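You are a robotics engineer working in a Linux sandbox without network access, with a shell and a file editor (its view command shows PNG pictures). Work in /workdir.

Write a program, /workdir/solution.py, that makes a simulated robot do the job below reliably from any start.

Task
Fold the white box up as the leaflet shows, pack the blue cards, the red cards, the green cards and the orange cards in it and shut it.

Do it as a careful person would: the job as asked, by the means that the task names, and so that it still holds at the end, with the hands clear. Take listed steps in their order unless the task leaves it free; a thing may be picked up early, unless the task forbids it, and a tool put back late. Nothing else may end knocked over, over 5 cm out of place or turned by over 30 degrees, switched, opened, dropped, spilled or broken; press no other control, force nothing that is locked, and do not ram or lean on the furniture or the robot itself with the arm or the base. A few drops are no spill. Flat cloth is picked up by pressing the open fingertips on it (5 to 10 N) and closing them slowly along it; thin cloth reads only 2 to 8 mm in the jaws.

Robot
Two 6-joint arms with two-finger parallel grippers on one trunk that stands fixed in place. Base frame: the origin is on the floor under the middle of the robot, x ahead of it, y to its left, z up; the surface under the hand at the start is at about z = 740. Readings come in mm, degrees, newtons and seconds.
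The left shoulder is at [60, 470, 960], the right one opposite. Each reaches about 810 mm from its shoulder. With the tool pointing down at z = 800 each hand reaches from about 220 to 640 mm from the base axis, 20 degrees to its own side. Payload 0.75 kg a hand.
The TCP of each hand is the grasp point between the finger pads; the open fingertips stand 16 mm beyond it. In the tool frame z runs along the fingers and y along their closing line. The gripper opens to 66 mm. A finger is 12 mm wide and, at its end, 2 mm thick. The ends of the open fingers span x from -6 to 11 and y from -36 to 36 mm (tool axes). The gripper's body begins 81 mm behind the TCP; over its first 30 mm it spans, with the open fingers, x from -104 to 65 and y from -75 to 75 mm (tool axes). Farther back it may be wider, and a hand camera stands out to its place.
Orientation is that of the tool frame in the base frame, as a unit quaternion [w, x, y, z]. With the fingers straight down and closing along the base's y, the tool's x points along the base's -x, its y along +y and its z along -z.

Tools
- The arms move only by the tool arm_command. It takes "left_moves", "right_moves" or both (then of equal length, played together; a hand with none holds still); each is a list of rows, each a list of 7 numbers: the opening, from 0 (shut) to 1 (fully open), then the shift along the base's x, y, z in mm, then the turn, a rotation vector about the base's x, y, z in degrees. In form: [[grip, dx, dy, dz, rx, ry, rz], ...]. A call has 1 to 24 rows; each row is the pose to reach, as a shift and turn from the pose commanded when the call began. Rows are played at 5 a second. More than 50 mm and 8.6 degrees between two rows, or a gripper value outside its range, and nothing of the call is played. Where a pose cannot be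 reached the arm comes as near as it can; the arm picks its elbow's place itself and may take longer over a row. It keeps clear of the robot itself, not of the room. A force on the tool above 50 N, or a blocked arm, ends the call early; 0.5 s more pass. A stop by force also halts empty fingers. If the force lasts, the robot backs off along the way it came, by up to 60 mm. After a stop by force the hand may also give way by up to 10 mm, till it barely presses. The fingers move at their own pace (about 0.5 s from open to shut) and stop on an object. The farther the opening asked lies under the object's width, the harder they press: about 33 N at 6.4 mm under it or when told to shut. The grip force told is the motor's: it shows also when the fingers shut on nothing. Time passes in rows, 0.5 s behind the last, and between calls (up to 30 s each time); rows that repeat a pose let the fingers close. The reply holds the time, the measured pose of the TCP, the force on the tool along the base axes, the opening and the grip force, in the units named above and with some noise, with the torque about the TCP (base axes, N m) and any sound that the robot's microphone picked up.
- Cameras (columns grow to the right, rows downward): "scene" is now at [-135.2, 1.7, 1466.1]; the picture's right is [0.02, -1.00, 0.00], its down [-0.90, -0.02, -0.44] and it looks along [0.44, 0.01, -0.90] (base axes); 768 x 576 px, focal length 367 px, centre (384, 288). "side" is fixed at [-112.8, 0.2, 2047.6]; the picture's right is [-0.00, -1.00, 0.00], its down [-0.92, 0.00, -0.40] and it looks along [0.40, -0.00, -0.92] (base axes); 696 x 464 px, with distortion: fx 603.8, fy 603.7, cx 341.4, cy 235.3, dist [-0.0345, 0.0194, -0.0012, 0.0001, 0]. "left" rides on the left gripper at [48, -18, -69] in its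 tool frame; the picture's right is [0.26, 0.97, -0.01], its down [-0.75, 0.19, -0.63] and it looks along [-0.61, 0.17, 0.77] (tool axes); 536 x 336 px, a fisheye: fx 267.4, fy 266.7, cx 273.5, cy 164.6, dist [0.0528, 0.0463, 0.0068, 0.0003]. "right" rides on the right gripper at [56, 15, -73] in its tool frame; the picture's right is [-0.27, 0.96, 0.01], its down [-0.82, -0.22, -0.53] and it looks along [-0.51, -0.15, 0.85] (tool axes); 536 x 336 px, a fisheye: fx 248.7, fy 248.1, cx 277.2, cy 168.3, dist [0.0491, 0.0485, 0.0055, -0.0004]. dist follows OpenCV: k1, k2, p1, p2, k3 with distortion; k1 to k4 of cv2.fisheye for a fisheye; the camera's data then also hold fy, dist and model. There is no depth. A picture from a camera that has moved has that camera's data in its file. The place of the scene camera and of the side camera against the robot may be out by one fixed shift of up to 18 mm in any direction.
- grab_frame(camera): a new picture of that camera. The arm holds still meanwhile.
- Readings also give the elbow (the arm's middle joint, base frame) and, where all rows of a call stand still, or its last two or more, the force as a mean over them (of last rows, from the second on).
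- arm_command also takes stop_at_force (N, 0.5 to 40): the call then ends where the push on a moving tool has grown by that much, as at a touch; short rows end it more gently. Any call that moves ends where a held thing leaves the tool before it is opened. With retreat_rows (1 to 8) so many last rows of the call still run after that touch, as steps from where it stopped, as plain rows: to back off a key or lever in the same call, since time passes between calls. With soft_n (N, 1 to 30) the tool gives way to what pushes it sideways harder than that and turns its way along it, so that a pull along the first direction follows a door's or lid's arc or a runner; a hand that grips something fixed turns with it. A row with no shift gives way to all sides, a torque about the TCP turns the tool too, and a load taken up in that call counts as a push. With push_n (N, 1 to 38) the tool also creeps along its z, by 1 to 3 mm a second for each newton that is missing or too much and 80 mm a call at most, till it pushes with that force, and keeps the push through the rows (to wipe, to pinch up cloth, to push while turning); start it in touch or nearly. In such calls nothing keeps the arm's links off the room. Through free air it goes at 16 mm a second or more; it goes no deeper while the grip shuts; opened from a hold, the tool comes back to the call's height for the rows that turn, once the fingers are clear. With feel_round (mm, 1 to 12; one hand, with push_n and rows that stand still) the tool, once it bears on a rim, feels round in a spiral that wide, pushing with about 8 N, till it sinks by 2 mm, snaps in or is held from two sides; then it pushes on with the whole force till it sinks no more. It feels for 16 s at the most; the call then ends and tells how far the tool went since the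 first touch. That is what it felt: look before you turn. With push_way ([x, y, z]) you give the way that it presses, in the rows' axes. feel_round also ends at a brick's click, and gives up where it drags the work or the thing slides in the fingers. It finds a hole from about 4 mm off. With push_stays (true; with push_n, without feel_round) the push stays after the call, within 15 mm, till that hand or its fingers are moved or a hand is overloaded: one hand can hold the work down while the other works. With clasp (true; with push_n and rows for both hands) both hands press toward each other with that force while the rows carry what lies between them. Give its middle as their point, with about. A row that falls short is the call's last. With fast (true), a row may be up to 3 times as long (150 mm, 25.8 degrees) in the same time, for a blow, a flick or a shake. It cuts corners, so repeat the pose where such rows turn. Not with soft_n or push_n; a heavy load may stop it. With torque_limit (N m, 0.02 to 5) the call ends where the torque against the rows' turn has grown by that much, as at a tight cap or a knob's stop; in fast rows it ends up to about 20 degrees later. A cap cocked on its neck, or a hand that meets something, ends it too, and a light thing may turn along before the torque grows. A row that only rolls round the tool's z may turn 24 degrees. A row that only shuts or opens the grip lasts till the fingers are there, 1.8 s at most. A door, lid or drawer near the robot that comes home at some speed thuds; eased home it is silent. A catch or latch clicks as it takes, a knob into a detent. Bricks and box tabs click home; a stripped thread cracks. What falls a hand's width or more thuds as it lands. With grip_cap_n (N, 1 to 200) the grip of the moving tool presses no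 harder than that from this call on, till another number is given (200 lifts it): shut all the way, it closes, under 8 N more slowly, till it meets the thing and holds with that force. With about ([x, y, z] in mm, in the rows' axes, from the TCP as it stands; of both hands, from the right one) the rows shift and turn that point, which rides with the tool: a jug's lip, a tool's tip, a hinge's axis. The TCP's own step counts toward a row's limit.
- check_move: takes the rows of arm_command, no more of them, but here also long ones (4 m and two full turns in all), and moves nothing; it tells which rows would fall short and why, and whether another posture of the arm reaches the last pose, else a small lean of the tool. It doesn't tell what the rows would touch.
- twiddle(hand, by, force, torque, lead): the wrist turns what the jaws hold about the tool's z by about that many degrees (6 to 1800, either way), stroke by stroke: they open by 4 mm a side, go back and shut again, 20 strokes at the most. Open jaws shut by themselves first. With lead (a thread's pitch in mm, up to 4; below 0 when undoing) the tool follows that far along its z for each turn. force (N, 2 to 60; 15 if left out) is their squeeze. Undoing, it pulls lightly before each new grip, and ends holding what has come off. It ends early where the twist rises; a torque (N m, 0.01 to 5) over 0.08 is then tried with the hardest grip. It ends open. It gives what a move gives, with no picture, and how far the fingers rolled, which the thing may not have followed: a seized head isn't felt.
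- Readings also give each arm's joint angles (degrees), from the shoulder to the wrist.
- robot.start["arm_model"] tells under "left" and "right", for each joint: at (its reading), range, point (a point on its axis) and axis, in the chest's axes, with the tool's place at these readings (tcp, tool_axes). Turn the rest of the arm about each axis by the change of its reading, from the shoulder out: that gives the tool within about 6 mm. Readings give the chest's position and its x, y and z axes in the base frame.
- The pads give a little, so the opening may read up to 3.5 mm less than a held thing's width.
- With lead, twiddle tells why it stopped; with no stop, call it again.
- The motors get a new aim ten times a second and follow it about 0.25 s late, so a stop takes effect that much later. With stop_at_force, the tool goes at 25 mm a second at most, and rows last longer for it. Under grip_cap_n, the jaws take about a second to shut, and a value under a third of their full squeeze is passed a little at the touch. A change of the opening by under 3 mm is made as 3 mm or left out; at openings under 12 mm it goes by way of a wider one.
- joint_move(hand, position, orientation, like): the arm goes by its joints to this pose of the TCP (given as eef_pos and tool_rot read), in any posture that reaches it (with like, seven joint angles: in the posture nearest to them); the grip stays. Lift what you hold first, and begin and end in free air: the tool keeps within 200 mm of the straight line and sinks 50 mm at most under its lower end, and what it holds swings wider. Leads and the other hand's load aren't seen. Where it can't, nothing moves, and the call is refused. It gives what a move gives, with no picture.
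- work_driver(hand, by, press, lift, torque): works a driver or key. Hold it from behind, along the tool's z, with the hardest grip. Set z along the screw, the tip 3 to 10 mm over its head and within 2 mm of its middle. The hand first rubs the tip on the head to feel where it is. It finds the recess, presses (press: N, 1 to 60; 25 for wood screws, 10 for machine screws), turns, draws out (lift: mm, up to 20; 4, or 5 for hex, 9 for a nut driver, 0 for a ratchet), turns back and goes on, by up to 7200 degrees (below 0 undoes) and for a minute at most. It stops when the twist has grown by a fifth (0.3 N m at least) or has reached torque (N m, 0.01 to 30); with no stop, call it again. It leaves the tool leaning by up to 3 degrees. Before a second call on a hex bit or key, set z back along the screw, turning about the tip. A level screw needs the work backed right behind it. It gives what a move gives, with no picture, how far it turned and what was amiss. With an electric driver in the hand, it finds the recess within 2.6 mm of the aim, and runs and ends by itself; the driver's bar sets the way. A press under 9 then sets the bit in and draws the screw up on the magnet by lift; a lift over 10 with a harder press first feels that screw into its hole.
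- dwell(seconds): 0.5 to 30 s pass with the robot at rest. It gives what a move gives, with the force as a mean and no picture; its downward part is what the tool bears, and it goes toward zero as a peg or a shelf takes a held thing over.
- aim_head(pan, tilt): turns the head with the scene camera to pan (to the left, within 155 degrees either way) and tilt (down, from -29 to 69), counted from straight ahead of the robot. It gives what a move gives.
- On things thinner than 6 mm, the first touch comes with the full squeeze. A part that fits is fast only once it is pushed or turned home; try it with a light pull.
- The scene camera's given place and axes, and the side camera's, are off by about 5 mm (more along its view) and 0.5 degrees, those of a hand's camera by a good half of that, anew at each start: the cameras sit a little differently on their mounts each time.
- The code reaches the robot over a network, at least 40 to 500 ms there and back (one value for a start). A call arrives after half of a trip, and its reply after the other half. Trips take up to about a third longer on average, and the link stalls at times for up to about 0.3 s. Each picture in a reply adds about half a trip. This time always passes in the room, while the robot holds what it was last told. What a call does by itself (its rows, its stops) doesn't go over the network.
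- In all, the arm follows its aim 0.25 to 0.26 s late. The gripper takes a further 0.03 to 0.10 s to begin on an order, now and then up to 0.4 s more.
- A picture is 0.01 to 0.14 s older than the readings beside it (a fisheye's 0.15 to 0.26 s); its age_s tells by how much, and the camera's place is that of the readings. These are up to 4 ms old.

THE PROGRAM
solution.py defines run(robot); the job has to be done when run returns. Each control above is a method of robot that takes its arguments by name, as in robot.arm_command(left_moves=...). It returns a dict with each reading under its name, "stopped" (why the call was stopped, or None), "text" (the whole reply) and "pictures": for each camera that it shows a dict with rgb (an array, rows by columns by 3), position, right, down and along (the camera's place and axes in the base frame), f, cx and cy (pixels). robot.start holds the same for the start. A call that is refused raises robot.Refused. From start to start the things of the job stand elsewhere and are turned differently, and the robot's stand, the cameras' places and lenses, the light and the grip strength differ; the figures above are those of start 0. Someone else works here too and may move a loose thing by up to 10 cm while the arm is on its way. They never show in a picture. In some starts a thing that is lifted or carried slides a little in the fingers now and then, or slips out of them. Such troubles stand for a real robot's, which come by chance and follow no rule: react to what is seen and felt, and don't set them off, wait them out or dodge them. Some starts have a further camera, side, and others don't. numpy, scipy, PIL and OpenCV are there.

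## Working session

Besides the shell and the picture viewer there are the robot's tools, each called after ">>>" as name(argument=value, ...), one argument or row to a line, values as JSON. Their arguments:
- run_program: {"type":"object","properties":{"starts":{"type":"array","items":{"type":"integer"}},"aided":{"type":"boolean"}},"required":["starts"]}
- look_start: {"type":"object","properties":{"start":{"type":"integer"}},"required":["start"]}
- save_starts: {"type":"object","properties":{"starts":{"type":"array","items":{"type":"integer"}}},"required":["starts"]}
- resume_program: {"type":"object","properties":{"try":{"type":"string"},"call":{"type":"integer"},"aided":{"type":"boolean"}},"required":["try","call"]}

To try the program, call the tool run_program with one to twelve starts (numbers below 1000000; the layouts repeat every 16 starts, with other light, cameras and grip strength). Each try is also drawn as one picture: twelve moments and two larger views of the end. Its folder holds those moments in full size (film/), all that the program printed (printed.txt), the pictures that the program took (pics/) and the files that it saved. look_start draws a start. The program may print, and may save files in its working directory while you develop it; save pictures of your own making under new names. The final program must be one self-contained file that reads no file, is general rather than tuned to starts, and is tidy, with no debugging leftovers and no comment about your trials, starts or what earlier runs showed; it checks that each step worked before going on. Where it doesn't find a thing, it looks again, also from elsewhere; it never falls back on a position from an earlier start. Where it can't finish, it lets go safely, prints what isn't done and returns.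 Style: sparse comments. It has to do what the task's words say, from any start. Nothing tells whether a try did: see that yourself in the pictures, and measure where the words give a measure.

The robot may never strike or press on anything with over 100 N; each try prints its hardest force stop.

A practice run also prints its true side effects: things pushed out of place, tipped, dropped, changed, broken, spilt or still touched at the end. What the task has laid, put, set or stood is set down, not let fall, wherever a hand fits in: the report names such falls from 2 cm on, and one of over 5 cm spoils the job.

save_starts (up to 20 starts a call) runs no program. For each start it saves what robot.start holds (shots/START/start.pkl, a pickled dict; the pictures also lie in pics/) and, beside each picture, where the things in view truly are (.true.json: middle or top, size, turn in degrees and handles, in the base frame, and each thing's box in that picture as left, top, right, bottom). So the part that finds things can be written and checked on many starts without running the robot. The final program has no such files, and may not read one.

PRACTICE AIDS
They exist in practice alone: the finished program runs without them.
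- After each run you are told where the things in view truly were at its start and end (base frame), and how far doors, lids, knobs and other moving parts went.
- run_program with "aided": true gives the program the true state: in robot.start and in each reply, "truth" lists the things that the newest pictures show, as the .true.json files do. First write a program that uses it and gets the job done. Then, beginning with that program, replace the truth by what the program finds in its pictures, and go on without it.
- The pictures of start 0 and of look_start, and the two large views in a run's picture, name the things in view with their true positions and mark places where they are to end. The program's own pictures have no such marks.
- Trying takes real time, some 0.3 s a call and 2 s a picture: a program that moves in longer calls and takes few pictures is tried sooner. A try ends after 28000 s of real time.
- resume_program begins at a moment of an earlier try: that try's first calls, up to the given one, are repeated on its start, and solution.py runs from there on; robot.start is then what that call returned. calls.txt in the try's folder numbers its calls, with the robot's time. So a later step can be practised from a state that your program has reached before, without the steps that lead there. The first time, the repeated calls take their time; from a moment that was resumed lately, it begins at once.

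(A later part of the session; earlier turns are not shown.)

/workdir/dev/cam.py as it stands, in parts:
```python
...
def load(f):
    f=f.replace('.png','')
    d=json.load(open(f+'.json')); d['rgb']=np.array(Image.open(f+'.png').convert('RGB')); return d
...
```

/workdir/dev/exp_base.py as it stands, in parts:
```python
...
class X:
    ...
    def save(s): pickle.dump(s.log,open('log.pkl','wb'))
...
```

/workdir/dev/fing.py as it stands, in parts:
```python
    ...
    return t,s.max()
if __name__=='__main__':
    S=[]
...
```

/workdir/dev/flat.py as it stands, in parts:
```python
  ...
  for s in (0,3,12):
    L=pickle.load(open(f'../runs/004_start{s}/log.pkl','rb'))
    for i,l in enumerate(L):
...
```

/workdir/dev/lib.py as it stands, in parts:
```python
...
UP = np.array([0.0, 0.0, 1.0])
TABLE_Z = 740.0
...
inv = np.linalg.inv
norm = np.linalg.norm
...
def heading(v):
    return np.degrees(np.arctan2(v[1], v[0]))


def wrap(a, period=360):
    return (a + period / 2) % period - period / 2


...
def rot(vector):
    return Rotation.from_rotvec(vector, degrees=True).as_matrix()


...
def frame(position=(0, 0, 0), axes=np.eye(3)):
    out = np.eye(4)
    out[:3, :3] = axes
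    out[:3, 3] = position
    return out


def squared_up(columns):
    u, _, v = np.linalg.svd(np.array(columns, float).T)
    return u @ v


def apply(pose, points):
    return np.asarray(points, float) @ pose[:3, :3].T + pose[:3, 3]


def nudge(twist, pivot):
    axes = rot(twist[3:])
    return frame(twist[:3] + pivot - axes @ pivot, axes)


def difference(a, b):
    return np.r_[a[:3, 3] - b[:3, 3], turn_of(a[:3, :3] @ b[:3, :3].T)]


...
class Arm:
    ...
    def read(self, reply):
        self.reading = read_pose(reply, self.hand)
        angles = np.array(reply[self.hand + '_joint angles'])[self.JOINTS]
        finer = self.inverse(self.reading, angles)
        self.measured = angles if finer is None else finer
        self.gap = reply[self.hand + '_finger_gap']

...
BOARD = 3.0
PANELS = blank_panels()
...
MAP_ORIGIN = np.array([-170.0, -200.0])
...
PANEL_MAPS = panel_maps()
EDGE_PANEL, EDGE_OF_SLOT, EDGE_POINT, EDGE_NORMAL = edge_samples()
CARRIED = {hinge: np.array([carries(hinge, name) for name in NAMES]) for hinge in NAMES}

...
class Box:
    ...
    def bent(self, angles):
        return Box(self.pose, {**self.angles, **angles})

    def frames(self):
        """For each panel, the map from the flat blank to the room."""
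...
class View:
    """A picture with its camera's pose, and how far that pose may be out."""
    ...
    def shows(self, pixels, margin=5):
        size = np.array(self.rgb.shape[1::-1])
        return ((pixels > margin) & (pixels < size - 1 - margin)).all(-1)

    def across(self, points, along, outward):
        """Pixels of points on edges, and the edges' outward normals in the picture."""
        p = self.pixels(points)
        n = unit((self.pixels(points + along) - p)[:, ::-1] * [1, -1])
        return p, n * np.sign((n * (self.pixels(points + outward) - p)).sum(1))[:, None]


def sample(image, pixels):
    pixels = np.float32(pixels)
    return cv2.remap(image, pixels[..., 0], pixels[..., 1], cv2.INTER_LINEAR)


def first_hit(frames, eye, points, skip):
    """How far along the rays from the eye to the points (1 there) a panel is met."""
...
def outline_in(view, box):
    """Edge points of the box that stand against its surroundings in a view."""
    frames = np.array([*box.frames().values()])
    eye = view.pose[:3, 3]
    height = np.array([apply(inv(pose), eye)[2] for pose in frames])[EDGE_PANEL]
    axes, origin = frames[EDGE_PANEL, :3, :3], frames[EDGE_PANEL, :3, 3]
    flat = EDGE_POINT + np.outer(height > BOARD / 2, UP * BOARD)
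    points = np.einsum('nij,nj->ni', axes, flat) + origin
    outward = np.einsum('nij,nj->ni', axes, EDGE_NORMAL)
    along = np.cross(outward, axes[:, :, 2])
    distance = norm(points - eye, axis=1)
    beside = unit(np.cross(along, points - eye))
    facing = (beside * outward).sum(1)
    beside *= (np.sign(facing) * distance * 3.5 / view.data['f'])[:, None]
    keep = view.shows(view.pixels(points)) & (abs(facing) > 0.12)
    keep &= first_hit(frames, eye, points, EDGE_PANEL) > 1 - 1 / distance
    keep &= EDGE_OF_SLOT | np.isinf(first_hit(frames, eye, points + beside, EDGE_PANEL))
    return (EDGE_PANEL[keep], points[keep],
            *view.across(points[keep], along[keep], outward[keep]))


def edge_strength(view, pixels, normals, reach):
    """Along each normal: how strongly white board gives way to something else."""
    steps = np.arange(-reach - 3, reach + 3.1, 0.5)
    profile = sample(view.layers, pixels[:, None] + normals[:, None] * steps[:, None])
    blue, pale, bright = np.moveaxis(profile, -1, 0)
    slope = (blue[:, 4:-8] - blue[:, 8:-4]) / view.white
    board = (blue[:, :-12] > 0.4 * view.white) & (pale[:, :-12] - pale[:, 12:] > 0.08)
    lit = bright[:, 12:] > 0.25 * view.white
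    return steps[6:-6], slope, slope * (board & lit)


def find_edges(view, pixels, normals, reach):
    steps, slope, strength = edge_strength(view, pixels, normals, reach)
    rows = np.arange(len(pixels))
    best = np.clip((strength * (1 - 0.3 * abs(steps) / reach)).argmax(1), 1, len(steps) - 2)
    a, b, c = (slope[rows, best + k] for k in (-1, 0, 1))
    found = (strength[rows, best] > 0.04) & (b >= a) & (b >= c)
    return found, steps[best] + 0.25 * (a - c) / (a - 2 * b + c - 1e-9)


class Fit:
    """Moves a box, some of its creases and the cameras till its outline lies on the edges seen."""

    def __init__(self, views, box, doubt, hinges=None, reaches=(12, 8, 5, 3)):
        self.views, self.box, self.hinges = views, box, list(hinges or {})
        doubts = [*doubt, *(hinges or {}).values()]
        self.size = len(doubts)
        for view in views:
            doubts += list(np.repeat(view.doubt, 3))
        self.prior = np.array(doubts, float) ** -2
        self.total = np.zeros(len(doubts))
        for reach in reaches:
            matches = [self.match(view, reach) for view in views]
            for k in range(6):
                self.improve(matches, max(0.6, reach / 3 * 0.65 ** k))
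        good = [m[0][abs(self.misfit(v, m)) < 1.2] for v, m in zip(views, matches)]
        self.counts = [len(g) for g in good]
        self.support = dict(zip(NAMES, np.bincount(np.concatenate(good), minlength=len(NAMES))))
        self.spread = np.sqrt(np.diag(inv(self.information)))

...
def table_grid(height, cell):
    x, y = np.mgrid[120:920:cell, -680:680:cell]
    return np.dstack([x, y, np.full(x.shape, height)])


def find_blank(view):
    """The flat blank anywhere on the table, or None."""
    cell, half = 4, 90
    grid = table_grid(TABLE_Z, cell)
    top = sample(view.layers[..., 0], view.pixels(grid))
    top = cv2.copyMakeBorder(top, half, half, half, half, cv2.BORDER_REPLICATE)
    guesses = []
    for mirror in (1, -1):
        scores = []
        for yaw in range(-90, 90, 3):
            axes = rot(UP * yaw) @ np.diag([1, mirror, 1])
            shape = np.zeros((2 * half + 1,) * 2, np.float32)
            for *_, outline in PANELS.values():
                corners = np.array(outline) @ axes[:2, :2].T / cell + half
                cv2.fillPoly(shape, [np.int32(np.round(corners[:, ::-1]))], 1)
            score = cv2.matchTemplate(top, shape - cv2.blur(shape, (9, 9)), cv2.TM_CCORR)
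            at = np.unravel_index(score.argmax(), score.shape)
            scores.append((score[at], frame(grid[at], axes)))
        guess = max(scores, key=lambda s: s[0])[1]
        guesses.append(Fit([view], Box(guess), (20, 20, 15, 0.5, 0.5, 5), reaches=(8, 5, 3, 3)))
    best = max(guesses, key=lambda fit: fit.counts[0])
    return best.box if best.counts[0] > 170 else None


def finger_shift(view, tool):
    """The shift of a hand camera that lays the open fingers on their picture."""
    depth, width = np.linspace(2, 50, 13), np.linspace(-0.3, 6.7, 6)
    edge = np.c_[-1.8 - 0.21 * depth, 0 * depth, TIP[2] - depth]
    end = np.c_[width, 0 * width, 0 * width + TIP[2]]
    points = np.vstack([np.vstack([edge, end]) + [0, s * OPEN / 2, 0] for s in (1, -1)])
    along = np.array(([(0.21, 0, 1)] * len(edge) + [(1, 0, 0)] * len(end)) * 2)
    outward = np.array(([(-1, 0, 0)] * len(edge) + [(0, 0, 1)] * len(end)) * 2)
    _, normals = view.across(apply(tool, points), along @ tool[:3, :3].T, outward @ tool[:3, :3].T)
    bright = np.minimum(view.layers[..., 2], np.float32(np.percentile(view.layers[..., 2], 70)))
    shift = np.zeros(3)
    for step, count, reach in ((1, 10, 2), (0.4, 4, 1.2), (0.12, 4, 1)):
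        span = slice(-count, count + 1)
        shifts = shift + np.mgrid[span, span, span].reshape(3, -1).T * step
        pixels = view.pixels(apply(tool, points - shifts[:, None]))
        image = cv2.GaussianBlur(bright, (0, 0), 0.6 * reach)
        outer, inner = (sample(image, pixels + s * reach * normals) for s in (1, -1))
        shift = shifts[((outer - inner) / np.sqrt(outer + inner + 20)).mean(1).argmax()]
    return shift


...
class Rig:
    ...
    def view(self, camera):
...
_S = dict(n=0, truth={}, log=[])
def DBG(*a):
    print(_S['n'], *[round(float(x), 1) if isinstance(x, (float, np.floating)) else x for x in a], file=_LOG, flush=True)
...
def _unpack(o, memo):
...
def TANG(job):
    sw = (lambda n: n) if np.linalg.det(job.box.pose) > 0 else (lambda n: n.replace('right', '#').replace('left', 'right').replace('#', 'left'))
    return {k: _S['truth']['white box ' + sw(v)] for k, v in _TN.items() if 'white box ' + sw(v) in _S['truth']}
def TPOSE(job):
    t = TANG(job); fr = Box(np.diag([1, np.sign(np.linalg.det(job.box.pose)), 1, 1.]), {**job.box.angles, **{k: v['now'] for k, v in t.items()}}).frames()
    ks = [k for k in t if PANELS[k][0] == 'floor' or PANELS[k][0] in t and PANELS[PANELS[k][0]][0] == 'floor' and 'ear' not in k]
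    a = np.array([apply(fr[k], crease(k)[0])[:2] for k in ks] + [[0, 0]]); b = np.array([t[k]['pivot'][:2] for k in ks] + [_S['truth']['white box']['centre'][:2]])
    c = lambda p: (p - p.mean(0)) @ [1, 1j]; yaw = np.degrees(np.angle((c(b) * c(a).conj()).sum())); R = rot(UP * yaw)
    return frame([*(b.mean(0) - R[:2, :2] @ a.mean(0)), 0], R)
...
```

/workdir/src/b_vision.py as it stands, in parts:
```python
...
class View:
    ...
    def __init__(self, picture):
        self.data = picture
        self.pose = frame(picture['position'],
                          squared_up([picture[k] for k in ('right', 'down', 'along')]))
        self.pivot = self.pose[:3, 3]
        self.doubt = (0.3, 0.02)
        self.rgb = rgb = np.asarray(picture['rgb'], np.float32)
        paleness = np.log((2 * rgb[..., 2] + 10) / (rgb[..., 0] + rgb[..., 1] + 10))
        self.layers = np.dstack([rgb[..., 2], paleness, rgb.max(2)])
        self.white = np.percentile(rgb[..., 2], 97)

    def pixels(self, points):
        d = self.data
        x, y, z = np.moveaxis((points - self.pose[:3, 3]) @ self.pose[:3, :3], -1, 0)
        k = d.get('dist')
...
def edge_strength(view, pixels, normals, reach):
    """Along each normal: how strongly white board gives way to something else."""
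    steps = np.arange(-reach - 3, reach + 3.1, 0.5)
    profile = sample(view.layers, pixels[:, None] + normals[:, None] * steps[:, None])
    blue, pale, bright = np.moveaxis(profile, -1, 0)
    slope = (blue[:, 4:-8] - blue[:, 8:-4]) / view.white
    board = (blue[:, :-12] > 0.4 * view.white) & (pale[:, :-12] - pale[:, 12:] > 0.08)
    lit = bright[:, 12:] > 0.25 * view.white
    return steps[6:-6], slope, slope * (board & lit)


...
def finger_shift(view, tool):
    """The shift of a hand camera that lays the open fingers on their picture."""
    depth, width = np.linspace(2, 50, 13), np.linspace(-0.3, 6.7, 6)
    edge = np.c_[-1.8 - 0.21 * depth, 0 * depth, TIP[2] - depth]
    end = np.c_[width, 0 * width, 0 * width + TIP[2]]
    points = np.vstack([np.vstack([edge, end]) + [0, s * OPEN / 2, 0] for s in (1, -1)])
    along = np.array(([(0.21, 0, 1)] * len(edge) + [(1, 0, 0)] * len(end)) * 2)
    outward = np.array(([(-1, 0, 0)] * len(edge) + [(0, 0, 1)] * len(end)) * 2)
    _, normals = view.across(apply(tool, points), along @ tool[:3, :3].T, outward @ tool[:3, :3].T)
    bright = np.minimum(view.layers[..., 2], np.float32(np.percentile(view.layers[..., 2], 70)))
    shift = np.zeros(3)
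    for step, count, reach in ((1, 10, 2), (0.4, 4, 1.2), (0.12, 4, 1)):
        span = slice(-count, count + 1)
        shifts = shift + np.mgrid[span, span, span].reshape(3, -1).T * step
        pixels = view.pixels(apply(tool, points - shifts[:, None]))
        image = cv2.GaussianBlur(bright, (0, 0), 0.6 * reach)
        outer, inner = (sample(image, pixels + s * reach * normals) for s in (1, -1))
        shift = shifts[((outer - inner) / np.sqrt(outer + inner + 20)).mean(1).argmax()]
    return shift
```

View /workdir/pics/a.png

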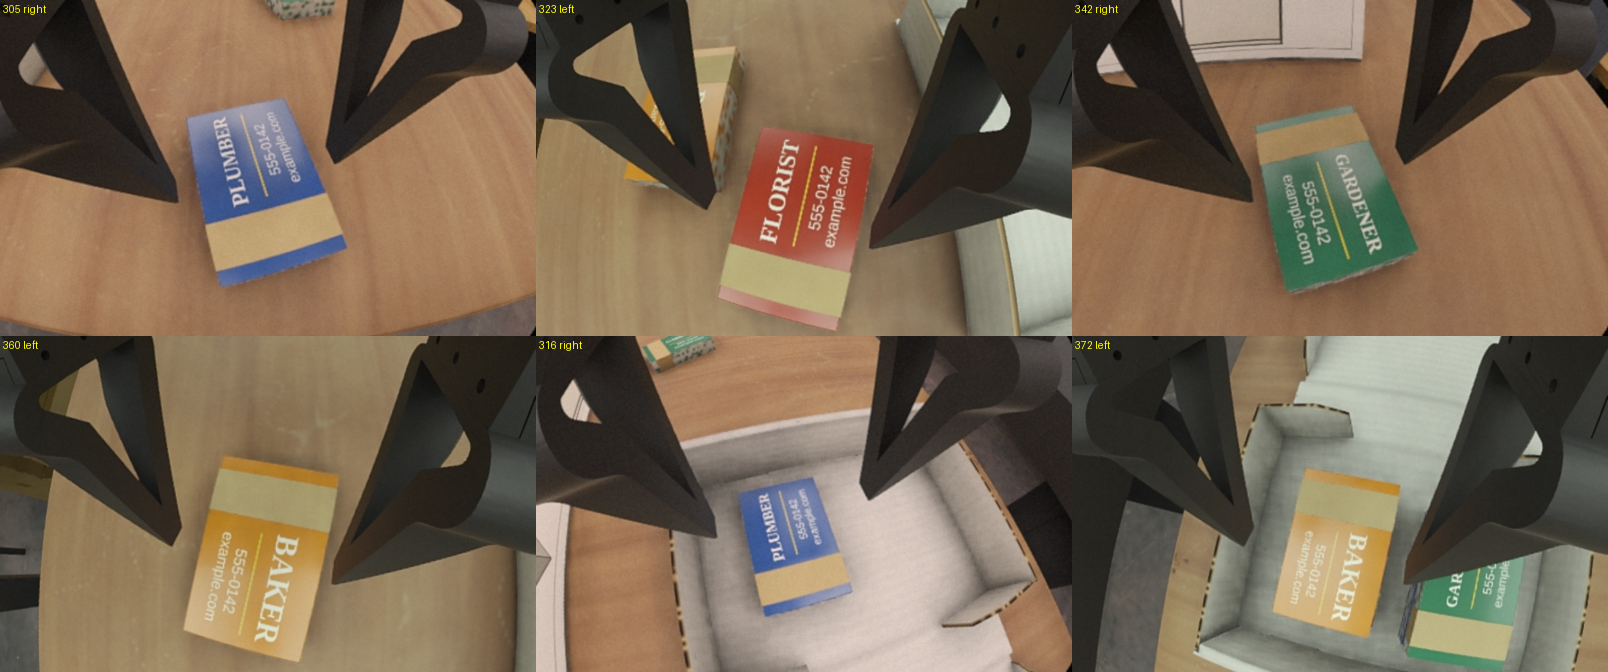

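```bash
cd /workdir && cat > src/b_y_packs.py <<'E'


# ------------------------------------------------------------ the card packs

HUES = {'blue': 217, 'red': 357, 'green': 145, 'orange': 32}
PACK = np.array([85.0, 55.0, 18.0])


class Pack:
    """A pack on a level top: its frame has x along the pack and its origin under the middle."""

    def __init__(self, pose, scale, score=0.0):
        self.pose, self.scale, self.score = pose, scale, score
        self.place, self.size = pose[:3, 3], PACK * scale


def fit_pack(view, place, yaws, reach, cell, scales=np.arange(0.9, 1.11, 0.02)):
    """The pack whose edges suit a picture best, within reach of a place."""
    half = int((reach + 70) / cell)
    flat = np.dstack([*np.mgrid[-half:half + 1, -half:half + 1] * cell,
                      np.full((2 * half + 1,) * 2, PACK[2])])
    inner = int(reach / cell)
    sight = view.pose[:3, 3] - place
    best = Pack(frame(place), 1.0)

    def shifted(image, along, across):
        return cv2.getRectSubPix(image, (2 * inner + 1,) * 2,
                                 (half + across / cell, half + along / cell))

    for yaw in yaws:
        pose = frame(place, rot(UP * yaw))
        pixels = view.pixels(apply(pose, flat))
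        top = cv2.GaussianBlur(sample(view.rgb, pixels), (0, 0), 0.8)
        clear = np.float32(view.shows(pixels) & (top.max(2) > 0.45 * np.percentile(top, 90)))
        clear = cv2.erode(clear, np.ones((5, 5)))[..., None]
        top = np.log(top + 25)
        top -= 0.4 * top.mean(2, keepdims=True)
        ends, flanks = (
            np.sqrt(norm(cv2.blur(np.gradient(top, axis=k) * clear, size), axis=2))
            for k, size in enumerate([(int(24 / cell) * 2 + 1, 1), (1, int(39 / cell) * 2 + 1)]))
        foot = sight @ pose[:3, :2] * PACK[2] / sight[2]
        for scale in scales:
            a, b = PACK[:2] * scale / 2
            score = (shifted(ends, a, 0) + shifted(ends, -a, 0)
                     + 1.5 * (shifted(flanks, 0, b) + shifted(flanks, 0, -b))
                     + 0.4 * shifted(ends, *(foot + [np.copysign(a, foot[0]), 0])) * (cell > 1)
                     + 0.4 * shifted(flanks, *(foot + [0, np.copysign(b, foot[1])])) * (cell > 1))
            at = np.unravel_index(score.argmax(), score.shape)
            if score[at] > best.score:
                best = Pack(pose @ frame([*(np.array(at) - inner) * cell, 0]), scale, score[at])
    return best


def spot_packs(view, box):
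    """For each colour: the place with most white print on that colour, and how much."""
    table = box.pose[2, 3]
    grid = table_grid(table + PACK[2], 2)
    pixels = view.pixels(grid)
    lid = apply(box.pose, np.mgrid[-90:91:10, 90:271:10, 3:4].reshape(3, -1).T)
    white = np.percentile(sample(view.rgb, view.pixels(lid)[None])[0], 75, axis=0)
    top = sample(view.rgb, pixels) / np.float32(white)
    ground = cv2.morphologyEx(top, cv2.MORPH_OPEN, np.ones((9, 9)))
    hue, saturation, value = np.moveaxis(cv2.cvtColor(ground, cv2.COLOR_RGB2HSV), 2, 0)
    printed = cv2.GaussianBlur((top - ground).max(2), (0, 0), 1)
    printed = np.clip(printed - np.median(printed) - 0.04, 0, 0.12)
    printed *= view.shows(pixels) * np.clip((saturation * value - 0.1) / 0.2, 0, 1)
    spots = {}
    for colour in HUES:
        score = cv2.GaussianBlur(printed * (abs(wrap(hue - HUES[colour])) < (25 if HUES[colour] % 330 > 90 else 13)), (0, 0), 9)
        at = np.unravel_index(score.argmax(), score.shape)
        spots[colour] = grid[at] - UP * PACK[2], score[at]
        DBG('spot', colour, spots[colour][0], 1000 * score[at], 1000 * (score * (norm(grid - grid[at], axis=2) > 60)).max())
        printed[norm(grid - grid[at], axis=2) < 55] = 0
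    return spots
E
./build e22 036:ajar >/dev/null && cat > dev/t5.py <<'E'
import sys,json,time; sys.path.insert(0,'dev')
import lib
from lib import *
out=[]; lib.DBG=lambda *a: out.append(a)
for s in list(range(16))+[16,20,23,36,1004]:
    st=pickle.load(open(f'shots/{s}/start.pkl','rb'))
    import glob; T={}
    for f in glob.glob(f'shots/{s}/pics/*.true.json'):
        j=json.load(open(f)); T.update({t['name']:t for t in (j if isinstance(j,list) else j['things'])})
    v=View(st['pictures']['scene']); box=find_blank(v)
    if box is None: print(s,'nobox'); continue
    d=box.pose[:2,3]-T['white box']['centre'][:2]; out.clear(); t0=time.time()
    sp=spot_packs(v,box); line='%d '%s
    for (c,(p,sc)),o in zip(sp.items(),out):
        t=T.get(c+' cards')
        if not t: line+='| %s ?? %d'%(c[0],o[3]); continue
        k=fit_pack(v,p,range(0,180,5),24,2,[.93,1,1.07])
        line+='| %s %2d/%2d e%3d fit%3d y%3d s%.1f '%(c[0],o[3],o[4],norm(p[:2]-d-t['centre'][:2]),norm(k.place[:2]-d-t['centre'][:2]),wrap(heading(k.pose[:,0])-t['yaw'],180),k.score)
    print(line,'%.1fs'%(time.time()-t0))
E
python3 dev/t5.py
```

```text
0 | b 78/ 7 e 12 fit  4 y  0 s2.0 | r 12/ 0 e 20 fit  1 y  1 s1.6 | g 48/ 2 e 13 fit  1 y  0 s1.8 | o 35/13 e 28 fit  1 y  1 s1.8  0.3s
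1 | b  5/ 0 e 13 fit  3 y  0 s1.6 | r 56/ 2 e 16 fit 21 y-89 s1.6 | g  9/ 0 e 10 fit  0 y  2 s1.1 | o 41/ 6 e  6 fit  6 y -1 s1.4  0.3s
2 | b 50/ 1 e 11 fit  3 y  0 s1.9 | r  4/ 0 e 40 fit 63 y 42 s0.9 | g  6/ 0 e  7 fit  6 y  1 s1.6 | o 21/ 2 e 19 fit  4 y  0 s1.5  0.3s
3 | b 73/ 3 e 12 fit  4 y  1 s2.0 | r 48/ 1 e 10 fit  0 y  1 s2.1 | g 54/ 2 e 14 fit  1 y -2 s1.8 | o 58/22 e 17 fit  9 y  4 s1.3  0.3s
4 | b 53/ 1 e 15 fit  3 y -1 s1.8 | r 35/ 1 e 13 fit  1 y -2 s1.4 | g 15/ 0 e 14 fit  1 y -1 s1.4 | o 55/ 9 e 13 fit  5 y  0 s1.5  0.3s
5 | b 27/ 0 e 15 fit  1 y  0 s1.9 | r 48/11 e 10 fit  0 y -1 s2.0 | g  9/ 0 e 15 fit  1 y  1 s1.7 | o 62/22 e  4 fit  6 y  1 s1.7  0.3s
6 | b  1/ 0 e 37 fit 11 y  4 s1.0 | r 24/ 1 e 10 fit  5 y  0 s1.5 | g 17/ 0 e 12 fit  6 y  4 s1.5 | o 35/10 e  7 fit  4 y -2 s1.5  0.3s
7 | b  5/ 0 e 21 fit  3 y -1 s1.4 | r  5/ 1 e 25 fit  7 y  0 s1.8 | g  1/ 0 e 14 fit  3 y  0 s1.4 | o 36/ 6 e 17 fit  4 y -1 s1.6  0.3s
8 | b 17/ 0 e 14 fit  1 y -1 s1.6 | r 24/ 1 e 11 fit  2 y  4 s1.4 | g 33/ 1 e 15 fit  3 y  1 s2.0 | o 60/22 e  9 fit  2 y  0 s1.3  0.3s
9 | b 59/ 2 e 18 fit  3 y  2 s2.0 | r 10/ 0 e 14 fit  3 y  1 s1.6 | g  4/ 0 e 15 fit  1 y -1 s1.4 | o 57/10 e 10 fit  2 y  2 s2.0  0.3s
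10 | b 48/ 1 e 10 fit  2 y  3 s1.8 | r 48/ 2 e 16 fit  6 y -2 s1.5 | g 18/ 0 e 12 fit  4 y -1 s1.6 | o 31/12 e 15 fit 38 y 15 s1.3  0.3s
11 | b  0/ 0 e  7 fit 28 y-65 s1.0 | r 47/ 1 e 10 fit  2 y  0 s1.9 | g  1/ 0 e 17 fit  5 y -1 s1.6 | o 35/15 e 21 fit  5 y -1 s1.2  0.3s
12 | b  6/ 0 e 16 fit  1 y -1 s1.5 | r 53/ 2 e 17 fit  7 y  0 s1.6 | g 11/ 0 e 12 fit  4 y  2 s1.6 | o 32/ 6 e 24 fit 51 y 44 s1.2  0.3s
13 | b 39/ 1 e 10 fit  3 y  0 s1.7 | r  0/ 0 e644 fit668 y -5 s0.9 | g 18/ 0 e 11 fit  3 y  2 s1.5 | o 46/33 e686 fit710 y-21 s1.5  0.3s
14 | b 49/ 2 e  9 fit  3 y  0 s2.0 | r 50/ 2 e 16 fit  8 y -4 s1.4 | g 21/ 0 e 10 fit  1 y  1 s1.9 | o 61/13 e 15 fit  4 y -3 s1.5  0.3s
15 | b 28/ 0 e 15 fit  4 y -1 s1.7 | r 37/ 2 e 18 fit  6 y  2 s1.8 | g 45/ 1 e 12 fit  4 y  3 s1.8 | o 30/24 e  8 fit  4 y  3 s1.4  0.3s
16 | b 59/ 4 e 13 fit  5 y  0 s1.9 | r 19/ 5 e 21 fit  0 y  1 s1.5 | g 34/ 1 e 12 fit  2 y  0 s1.6 | o 23/ 3 e 18 fit  3 y  1 s1.6  0.3s
20 | b 54/ 1 e 14 fit  4 y -1 s1.8 | r 20/ 0 e 10 fit  1 y  3 s1.4 | g  3/ 0 e 15 fit  2 y -1 s1.4 | o 46/ 6 e  4 fit  2 y  0 s1.4  0.3s
23 | b 23/ 1 e 20 fit  3 y -1 s1.7 | r 41/ 3 e 14 fit  7 y  0 s1.8 | g 21/ 1 e 10 fit  6 y  0 s1.6 | o 43/12 e 17 fit  5 y -1 s1.7  0.3s
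36 | b 41/ 1 e 18 fit  6 y -1 s1.7 | r 31/ 0 e 16 fit  6 y -2 s1.1 | g 23/ 0 e 13 fit  1 y -1 s1.5 | o 44/13 e  5 fit  5 y  0 s1.2  0.3s
1004 | b 35/ 0 e 13 fit  3 y -1 s1.6 | r 51/ 7 e 18 fit  8 y  0 s1.6 | g  7/ 0 e 11 fit  2 y  2 s1.5 | o 29/22 e 36 fit 63 y 49 s1.0  0.3s
```

```bash
cd /workdir && python3 - <<'E'
s=open('src/b_vision.py').read()
s=s.replace('''    """Edge points of the box that stand against its surroundings in a view."""''','''    """Edge points of the box that stand against the table or show the board's brown core."""''')
s=s.replace('''    keep = view.shows(view.pixels(points)) & (abs(facing) > 0.12)
    keep &= first_hit(frames, eye, points, EDGE_PANEL) > 1 - 1 / distance
    keep &= EDGE_OF_SLOT | np.isinf(first_hit(frames, eye, points + beside, EDGE_PANEL))
    return (EDGE_PANEL[keep], points[keep],
            *view.across(points[keep], along[keep], outward[keep]))
''','''    keep = np.isinf(first_hit(frames, eye, points + beside, EDGE_PANEL)) & (abs(facing) > 0.12)
    keep |= EDGE_OF_SLOT | EDGE_IS_CUT & ((outward * (eye - points)).sum(1) > 0.5 * distance)
    keep &= first_hit(frames, eye, points, EDGE_PANEL) > 1 - 1 / distance
    keep &= np.isfinite(first_hit(frames, eye, points - beside, -1))
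    keep &= view.shows(view.pixels(points))
    return (EDGE_PANEL[keep], points[keep],
            *view.across(points[keep], along[keep], outward[keep]))
''')
s=s.replace('''    board = (blue[:, :-12] > 0.4 * view.white) & (pale[:, :-12] - pale[:, 12:] > 0.08)
    lit = bright[:, 12:] > 0.25 * view.white
    return steps[6:-6], slope, slope * (board & lit)
''','''    board = blue[:, :-12] > 0.4 * view.white
    board &= pale[:, :-12] - np.minimum(pale[:, 8:-4], pale[:, 12:]) > 0.05
    lit = np.minimum(bright[:, :-12], bright[:, 12:]) > 0.33 * view.white
    return steps[6:-6], slope, slope * (board & lit), lit.all(1)
''')
s=s.replace("steps, slope, strength = edge_strength","steps, slope, strength, _ = edge_strength")
s=s.replace('''class Fit:''','''def agreement(view, box, panels=None):
    """From -1 to 1 for each edge point that no hand hides: does the picture show it?"""
    panel, _, pixels, normals = outline_in(view, box)
    if len(panel) == 0:
        return np.zeros(1)
    *_, strength, lit = edge_strength(view, pixels, normals, 1)
    marks = np.clip((strength * [0.6, 0.9, 1, 0.9, 0.6]).max(1) / 0.06 - 1, -1, 1)
    return np.r_[0, marks[lit if panels is None else lit & panels[panel]]]


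class Fit:''')
s=s.replace('''CARRIED = {''','''EDGE_IS_CUT = ~PANEL_MAPS.any(0)[tuple(
    np.int32((EDGE_POINT[:, :2] + EDGE_NORMAL[:, :2] * 1.2 - MAP_ORIGIN) * 2 + 0.5).T[::-1])]
CARRIED = {''')
a=s.index('def find_blank'); b=s.index('def finger_shift')
s=s[:a]+'''def search(view, box, yaws):
    """The box moved to where on the table its white shape suits the picture best."""
    cell, half = 4, 100
    centre, eye = box.pose[:3, 3], view.pose[:3, 3]
    grid = table_grid(centre[2], cell)
    top = sample(view.layers[..., 0], view.pixels(grid))
    top = cv2.copyMakeBorder(top, half, half, half, half, cv2.BORDER_REPLICATE)
    scores = []
    for yaw in yaws:
        turned = Box(nudge(np.r_[np.zeros(5), yaw], centre) @ box.pose, box.angles)
        shape = np.zeros((2 * half + 1,) * 2, np.float32)
        for corners in turned.corners():
            ray = corners - eye
            cast = eye + ray * (centre[2] - eye[2]) / ray[:, 2:] - centre
            cv2.fillPoly(shape, [np.int32(np.round(cast[:, 1::-1] / cell + half))], 1)
        score = cv2.matchTemplate(top, shape - cv2.blur(shape, (9, 9)), cv2.TM_CCORR)
        at = np.unravel_index(score.argmax(), score.shape)
        scores.append((score[at], frame(grid[at], turned.pose[:3, :3])))
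    return Box(max(scores, key=lambda s: s[0])[1], box.angles)


def find_blank(view):
    """The flat blank anywhere on the table, or None."""
    fits = []
    for mirror in (1, -1):
        box = Box(frame((420, 0, TABLE_Z), np.diag([1, mirror, 1])))
        fits.append(Fit([view], search(view, box, range(-90, 90, 3)), (20, 20, 15, 0.5, 0.5, 5)))
    best = max(fits, key=lambda fit: fit.counts[0])
    return best.box if best.counts[0] > 170 else None


'''+s[b:]
s=s.replace("hinges=None, reaches=(12, 8, 5, 3)","hinges=None, reaches=(8, 5, 3, 3)")
s=s.replace('''        return out


# ---''','''        return out

    def corners(self):
        return [apply(pose, [(*p, BOARD / 2) for p in PANELS[name][3]])
                for name, pose in self.frames().items()]


# ---''')
open('src/b_vision.py','w').write(s)
E
./build e22 036:ajar >/dev/null && cat > dev/t6.py <<'E'
import sys,json,time,glob; sys.path.insert(0,'dev')
import lib
from lib import *
from PIL import Image
class J: pass
ims=[]
def draw(v,box):
    panel,_,px,nr=outline_in(v,box); *_,st,lit=edge_strength(v,px,nr,1); c=np.int32(v.pixels(apply(box.pose,[0,70,0])))
    o=c-[140,90]; im=cv2.resize(np.uint8(v.rgb[o[1]:o[1]+170,o[0]:o[0]+280]),None,fx=2,fy=2,interpolation=cv2.INTER_CUBIC)
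    for p,s,l in zip(px,st.max(1),lit): cv2.circle(im,tuple(np.int32((p-o+.5)*2).tolist()),1,(0,0,255) if not l else (0,200,0) if s>.06 else (255,0,0),-1)
    return im
if __name__=='__main__':
  t0=None
  for r in sys.argv[1:]:
    L,K=pickle.load(open(glob.glob(f'runs/{r}*')[0]+'/log.pkl','rb')); R={n:x for n,_,_,x in L}
    for n,tag,k in K:
        if 'scene' not in R[n]['pictures']: continue
        k=lib._unpack(k,{'pics':{n:R[n]['pictures']['scene']}}); v=k['view']; job=J(); job.box=k['box']
        lib._S['truth']={x['name']:x for x in R[n]['truth']}; now=TPOSE(job)
        if t0 is None: t0=inv(now)@job.box.pose
        tb=Box(now@t0,{**job.box.angles,**{k:x['now'] for k,x in TANG(job).items()}})
        t=time.time(); b=Fit([v],tb,(10,10,.01,.01,.01,3),{n:6 for n,a in tb.angles.items() if a>5},(5,3,3)).box
        line=''
        for nme in TANG(job):
            if nme in('front','top','inner','back','lid'): continue
            A=np.arange(0,140,3); sc=[agreement(v,b.bent({nme:a}),CARRIED[nme]).sum() for a in A]; a=A[np.argmax(sc)]
            if abs(a-tb.angles[nme])>4 or abs(b.angles[nme]-tb.angles[nme])>2.5: line+=' %s %d:%d/%d(%d)'%(nme,tb.angles[nme],b.angles[nme],a,max(sc))
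        print(r,n,difference(b.pose,tb.pose)[[0,1,5]],'%.2f'%agreement(v,b).mean(),line,'%.1fs'%(time.time()-t)); ims.append(draw(v,b))
  ims=ims[:9]; ims+=[ims[0]*0]*(-len(ims)%3)
  Image.fromarray(np.vstack([np.hstack(ims[k:k+3]) for k in range(0,len(ims),3)])).save('pics/a.png')
E
python3 dev/t6.py 018 021 029 033 037
```

```text
018 94 [ 0.4 -0.   0.1] 0.82  far side 68:68/30(32) near side 65:63/57(32) near front ear 86:90/93(7) 1.6s
018 108 [0.5 0.  0.1] 0.89  far side 66:68/78(68) far wing 0:0/90(34) far back ear -1:-1/12(10) 1.7s
018 123 [0.6 0.  0.1] 0.88  far side 65:67/75(69) 1.7s
021 169 [1.1 0.1 0.2] 0.78  far side 65:68/78(19) near side 65:70/57(38) far front ear 104:104/72(0) near front ear 104:106/108(9) far back ear 92:92/87(6) 2.0s
021 197 [ 1.  -0.2 -0.1] 0.67  far side 68:70/78(32) near side 69:66/57(10) far front ear 92:92/45(2) near front ear 92:95/93(8) far back ear 92:92/87(5) near back ear 91:92/0(12) 2.0s
029 246 [2.2 0.3 0.4] 0.58  far side 88:88/114(4) near side 89:84/84(67) far wing 89:93/108(9) 2.3s
033 429 [ 0.7 -0.1  0. ] 0.91  far side 89:86/0(1) near side 89:86/87(79) flap 89:93/66(20) far wing 89:89/15(0) near wing 88:88/6(0) 1.7s
037 416 [ 0.5 -0.1  0. ] 0.93  far side 89:96/93(17) near side 89:86/87(82) flap 85:85/51(41) far wing 89:89/123(7) near wing 88:89/81(21) 1.7s
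```

View /workdir/pics/a.png

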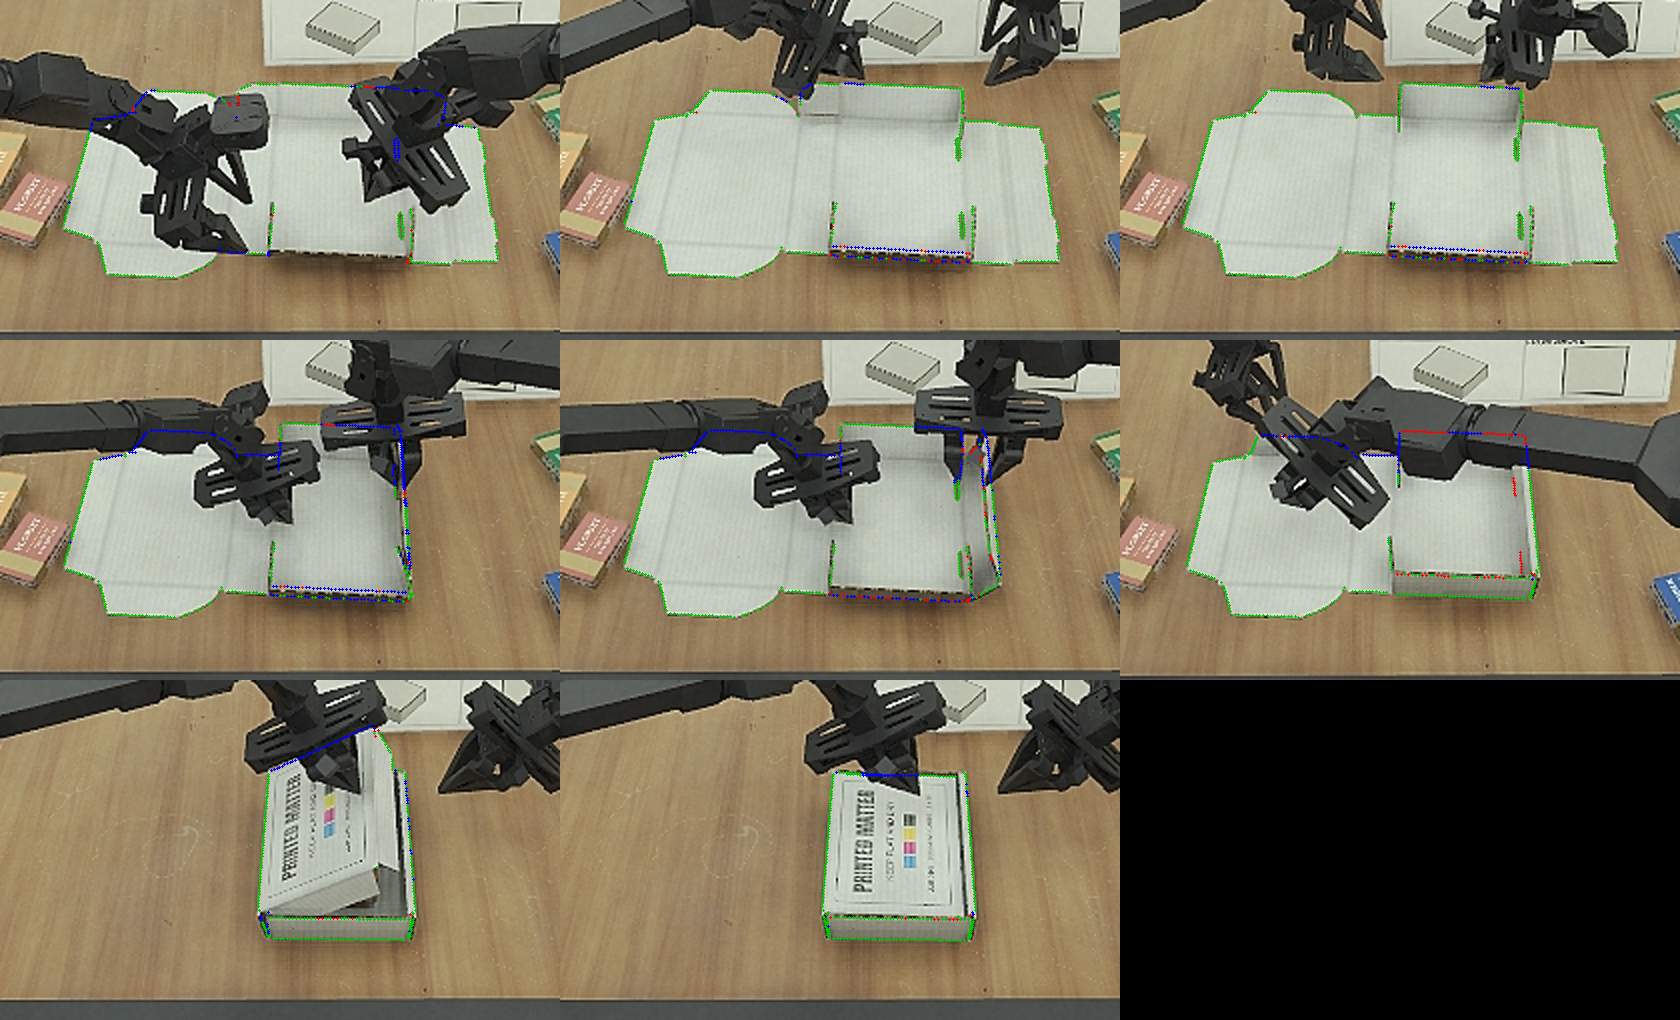

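```bash
cd /workdir && python3 - <<'E'
s=open('src/b_vision.py').read()
s=s.replace('''        self.layers = np.dstack([rgb[..., 2], paleness, rgb.max(2)])
        self.white = np.percentile(rgb[..., 2], 97)
''','''        self.white = np.percentile(rgb[..., 2], 97)
        dark = np.float32(rgb.max(2) < 0.38 * np.percentile(rgb.max(2), 97))
        hands = cv2.morphologyEx(dark, cv2.MORPH_OPEN, np.ones((5, 5)))
        self.layers = np.dstack([rgb[..., 2], paleness, hands])
''')
s=s.replace('''    blue, pale, bright = np.moveaxis(profile, -1, 0)''','''    blue, pale, hands = np.moveaxis(profile, -1, 0)''')
s=s.replace('''    board = blue[:, :-12] > 0.4 * view.white
    board &= pale[:, :-12] - np.minimum(pale[:, 8:-4], pale[:, 12:]) > 0.05
    lit = np.minimum(bright[:, :-12], bright[:, 12:]) > 0.33 * view.white
    return steps[6:-6], slope, slope * (board & lit), lit.all(1)
''','''    browner = pale[:, :-12] - np.minimum(pale[:, 8:-4], pale[:, 12:]) > 0.05
    board = (blue[:, :-12] > 0.4 * view.white) & (browner | (slope > 0.2))
    clear = hands[:, :-12] + hands[:, 12:] < 0.1
    return steps[6:-6], slope, slope * (board & clear), clear.all(1)
''')
s=s.replace("*_, strength, lit =","*_, strength, clear =").replace("marks[lit if panels is None else lit & panels[panel]]","marks[clear if panels is None else clear & panels[panel]]")
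s=s.replace("bright = np.minimum(view.layers[..., 2], np.float32(np.percentile(view.layers[..., 2], 70)))","bright = view.rgb.max(2)\n    bright = np.minimum(bright, np.float32(np.percentile(bright, 70)))")
s=s.replace("np.clip((strength * [0.6, 0.9, 1, 0.9, 0.6]).max(1) / 0.06 - 1, -1, 1)","2 * np.tanh((strength * [0.5, 0.85, 1, 0.85, 0.5]).max(1).clip(0) / 0.12) - 1")
open('src/b_vision.py','w').write(s)
E
./build e22 036:ajar >/dev/null && python3 dev/t6.py 016 018 021 029 030 031 032 033 037 | cut -c1-230
```

```text
016 41 [ 0.7  0.2 -0.1] 0.88  far wing 0:0/102(11) near wing 0:0/6(37) 1.7s
016 52 [0.8 0.1 0. ] 0.94  far side 68:68/75(13) 2.1s
016 63 [0.7 0.2 0.1] 0.59  far side 68:69/63(21) near side 68:80/138(7) near front ear -1:-1/117(-4) near back ear -1:-1/6(-5) 2.8s
016 78 [ 0.6 -0.2 -0. ] 0.76  near side 65:58/57(12) near front ear 91:94/93(9) far back ear 0:0/30(3) near back ear 0:0/9(9) 1.7s
016 94 [ 0.4 -0.1 -0.1] 0.74  far front ear 0:0/99(0) near front ear 61:62/0(19) 1.8s
016 109 [ 0.4 -0.1 -0. ] 0.90  far side 66:67/75(74) far front ear -1:-1/12(12) 1.9s
018 94 [ 0.4 -0.   0.1] 0.75  far side 68:68/24(27) near side 65:64/57(12) near front ear 86:89/3(6) 1.9s
018 108 [0.5 0.  0.1] 0.79  far side 66:68/72(59) 1.8s
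018 123 [0.6 0.  0.1] 0.78  far side 65:67/72(56) 1.9s
021 169 [1.  0.1 0.2] 0.48  far side 65:68/21(14) near side 65:69/57(15) far front ear 104:104/72(0) near front ear 104:106/108(9) far back ear 92:92/87(4) 2.1s
021 197 [ 0.8 -0.3 -0.1] 0.59  near side 69:71/63(-2) far front ear 92:92/48(1) near front ear 92:95/96(11) far back ear 92:95/87(3) 2.1s
029 246 [2.4 0.4 0.4] 0.54  far side 88:88/99(4) near side 89:84/84(55) far wing 89:96/129(13) 2.3s
030 252 [3.  0.5 0.4] 0.79  far side 88:92/93(49) near side 89:85/84(74) near front ear 89:89/78(5) near back ear 83:80/81(10) 2.2s
030 265 [2.8 1.  0.2] 0.65  far side 88:92/90(54) near side 89:85/84(80) near wing 88:84/84(36) 2.5s
030 278 [ 2.9  0.1 -0.1] 0.64  far side 88:92/93(22) near side 89:84/84(78) flap 4:4/0(52) far wing 89:94/96(18) near wing 88:81/57(29) 2.6s
031 295 [3.3 0.9 0.1] 0.58  far side 88:93/93(20) near side 89:83/84(69) flap 89:92/93(42) far wing 89:94/93(20) near wing 88:81/117(28) 2.5s
032 303 [ 2.2  0.  -0.2] 0.67  near side 89:84/84(42) far wing 89:94/96(32) near wing 88:82/81(35) far front ear 89:89/75(7) 1.9s
032 318 [ 2.2 -0.  -0.2] 0.66  near side 89:84/84(40) far wing 89:94/96(32) near wing 88:82/81(34) 1.4s
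032 337 [ 2.3  0.2 -0.2] 0.70  near side 89:85/84(58) far wing 89:94/96(32) near wing 88:82/81(35) 1.4s
032 355 [ 2.3 -0.  -0.2] 0.69  near side 89:85/84(58) far wing 89:94/96(32) near wing 88:82/81(35) 1.5s
032 374 [ 2.3 -0.  -0.2] 0.68  near side 89:85/84(58) far wing 89:94/96(32) near wing 88:82/81(34) 1.5s
032 381 [ 0.9 -0.3  0. ] 0.72  near side 89:85/87(55) far wing 89:91/93(32) near wing 88:83/84(37) near back ear 83:86/84(10) 1.9s
032 395 [0.4 0.1 0.3] 0.80  far side 88:91/93(41) near side 89:86/87(68) flap 79:82/81(43) near front ear 89:89/78(4) 2.2s
033 429 [ 0.6 -0.1  0. ] 0.87  far side 89:88/129(0) near side 89:86/87(81) flap 89:93/72(22) far wing 89:89/0(0) near wing 88:88/51(0) 1.8s
037 416 [ 0.5 -0.2  0. ] 0.84  far side 89:96/99(14) near side 89:86/87(68) flap 85:85/54(38) far wing 89:89/123(5) near wing 88:89/84(14) 1.8s
```

```bash
cd /workdir && cat > dev/t7.py <<'E'
import sys,glob; sys.path.insert(0,'dev')
import lib
from lib import *
from PIL import Image
def load(r):
    L,K=pickle.load(open(sorted(glob.glob(f'runs/{r}*'))[0]+'/log.pkl','rb')); R={n:x for n,_,_,x in L}
    P={n:list(x['pictures'].values())[0] for n,x in R.items() if x['pictures']}
    return R,[(n,tag,lib._unpack(k,{'pics':P})) for n,tag,k in K]
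def draw(v,box,z,crop=None):
    panel,_,px,nr=outline_in(v,box); o=np.zeros(2,int); im=np.uint8(v.rgb)
    if crop: o=np.int32(v.pixels(apply(box.pose,[0,90,20])))-np.array(crop)//2; im=im[o[1]:o[1]+crop[1],o[0]:o[0]+crop[0]]
    im=cv2.resize(im,None,fx=z,fy=z,interpolation=cv2.INTER_CUBIC); f,sh=find_edges(v,px,nr,3)
    for p,ok,q in zip(px,f,px+nr*sh[:,None]):
        cv2.circle(im,tuple(np.int32((p-o+.5)*z).tolist()),1,(0,0,255),-1)
        if ok: cv2.circle(im,tuple(np.int32((q-o+.5)*z).tolist()),1,(255,0,0),-1)
    return im
if __name__=='__main__':
    R,K=load('032'); K={n:k for n,_,k in K}
    Image.fromarray(draw(K[303]['view'],K[305]['box'],7,(200,130))).save('pics/a.png')
E
python3 dev/t7.py
```

```text
(no output)
```

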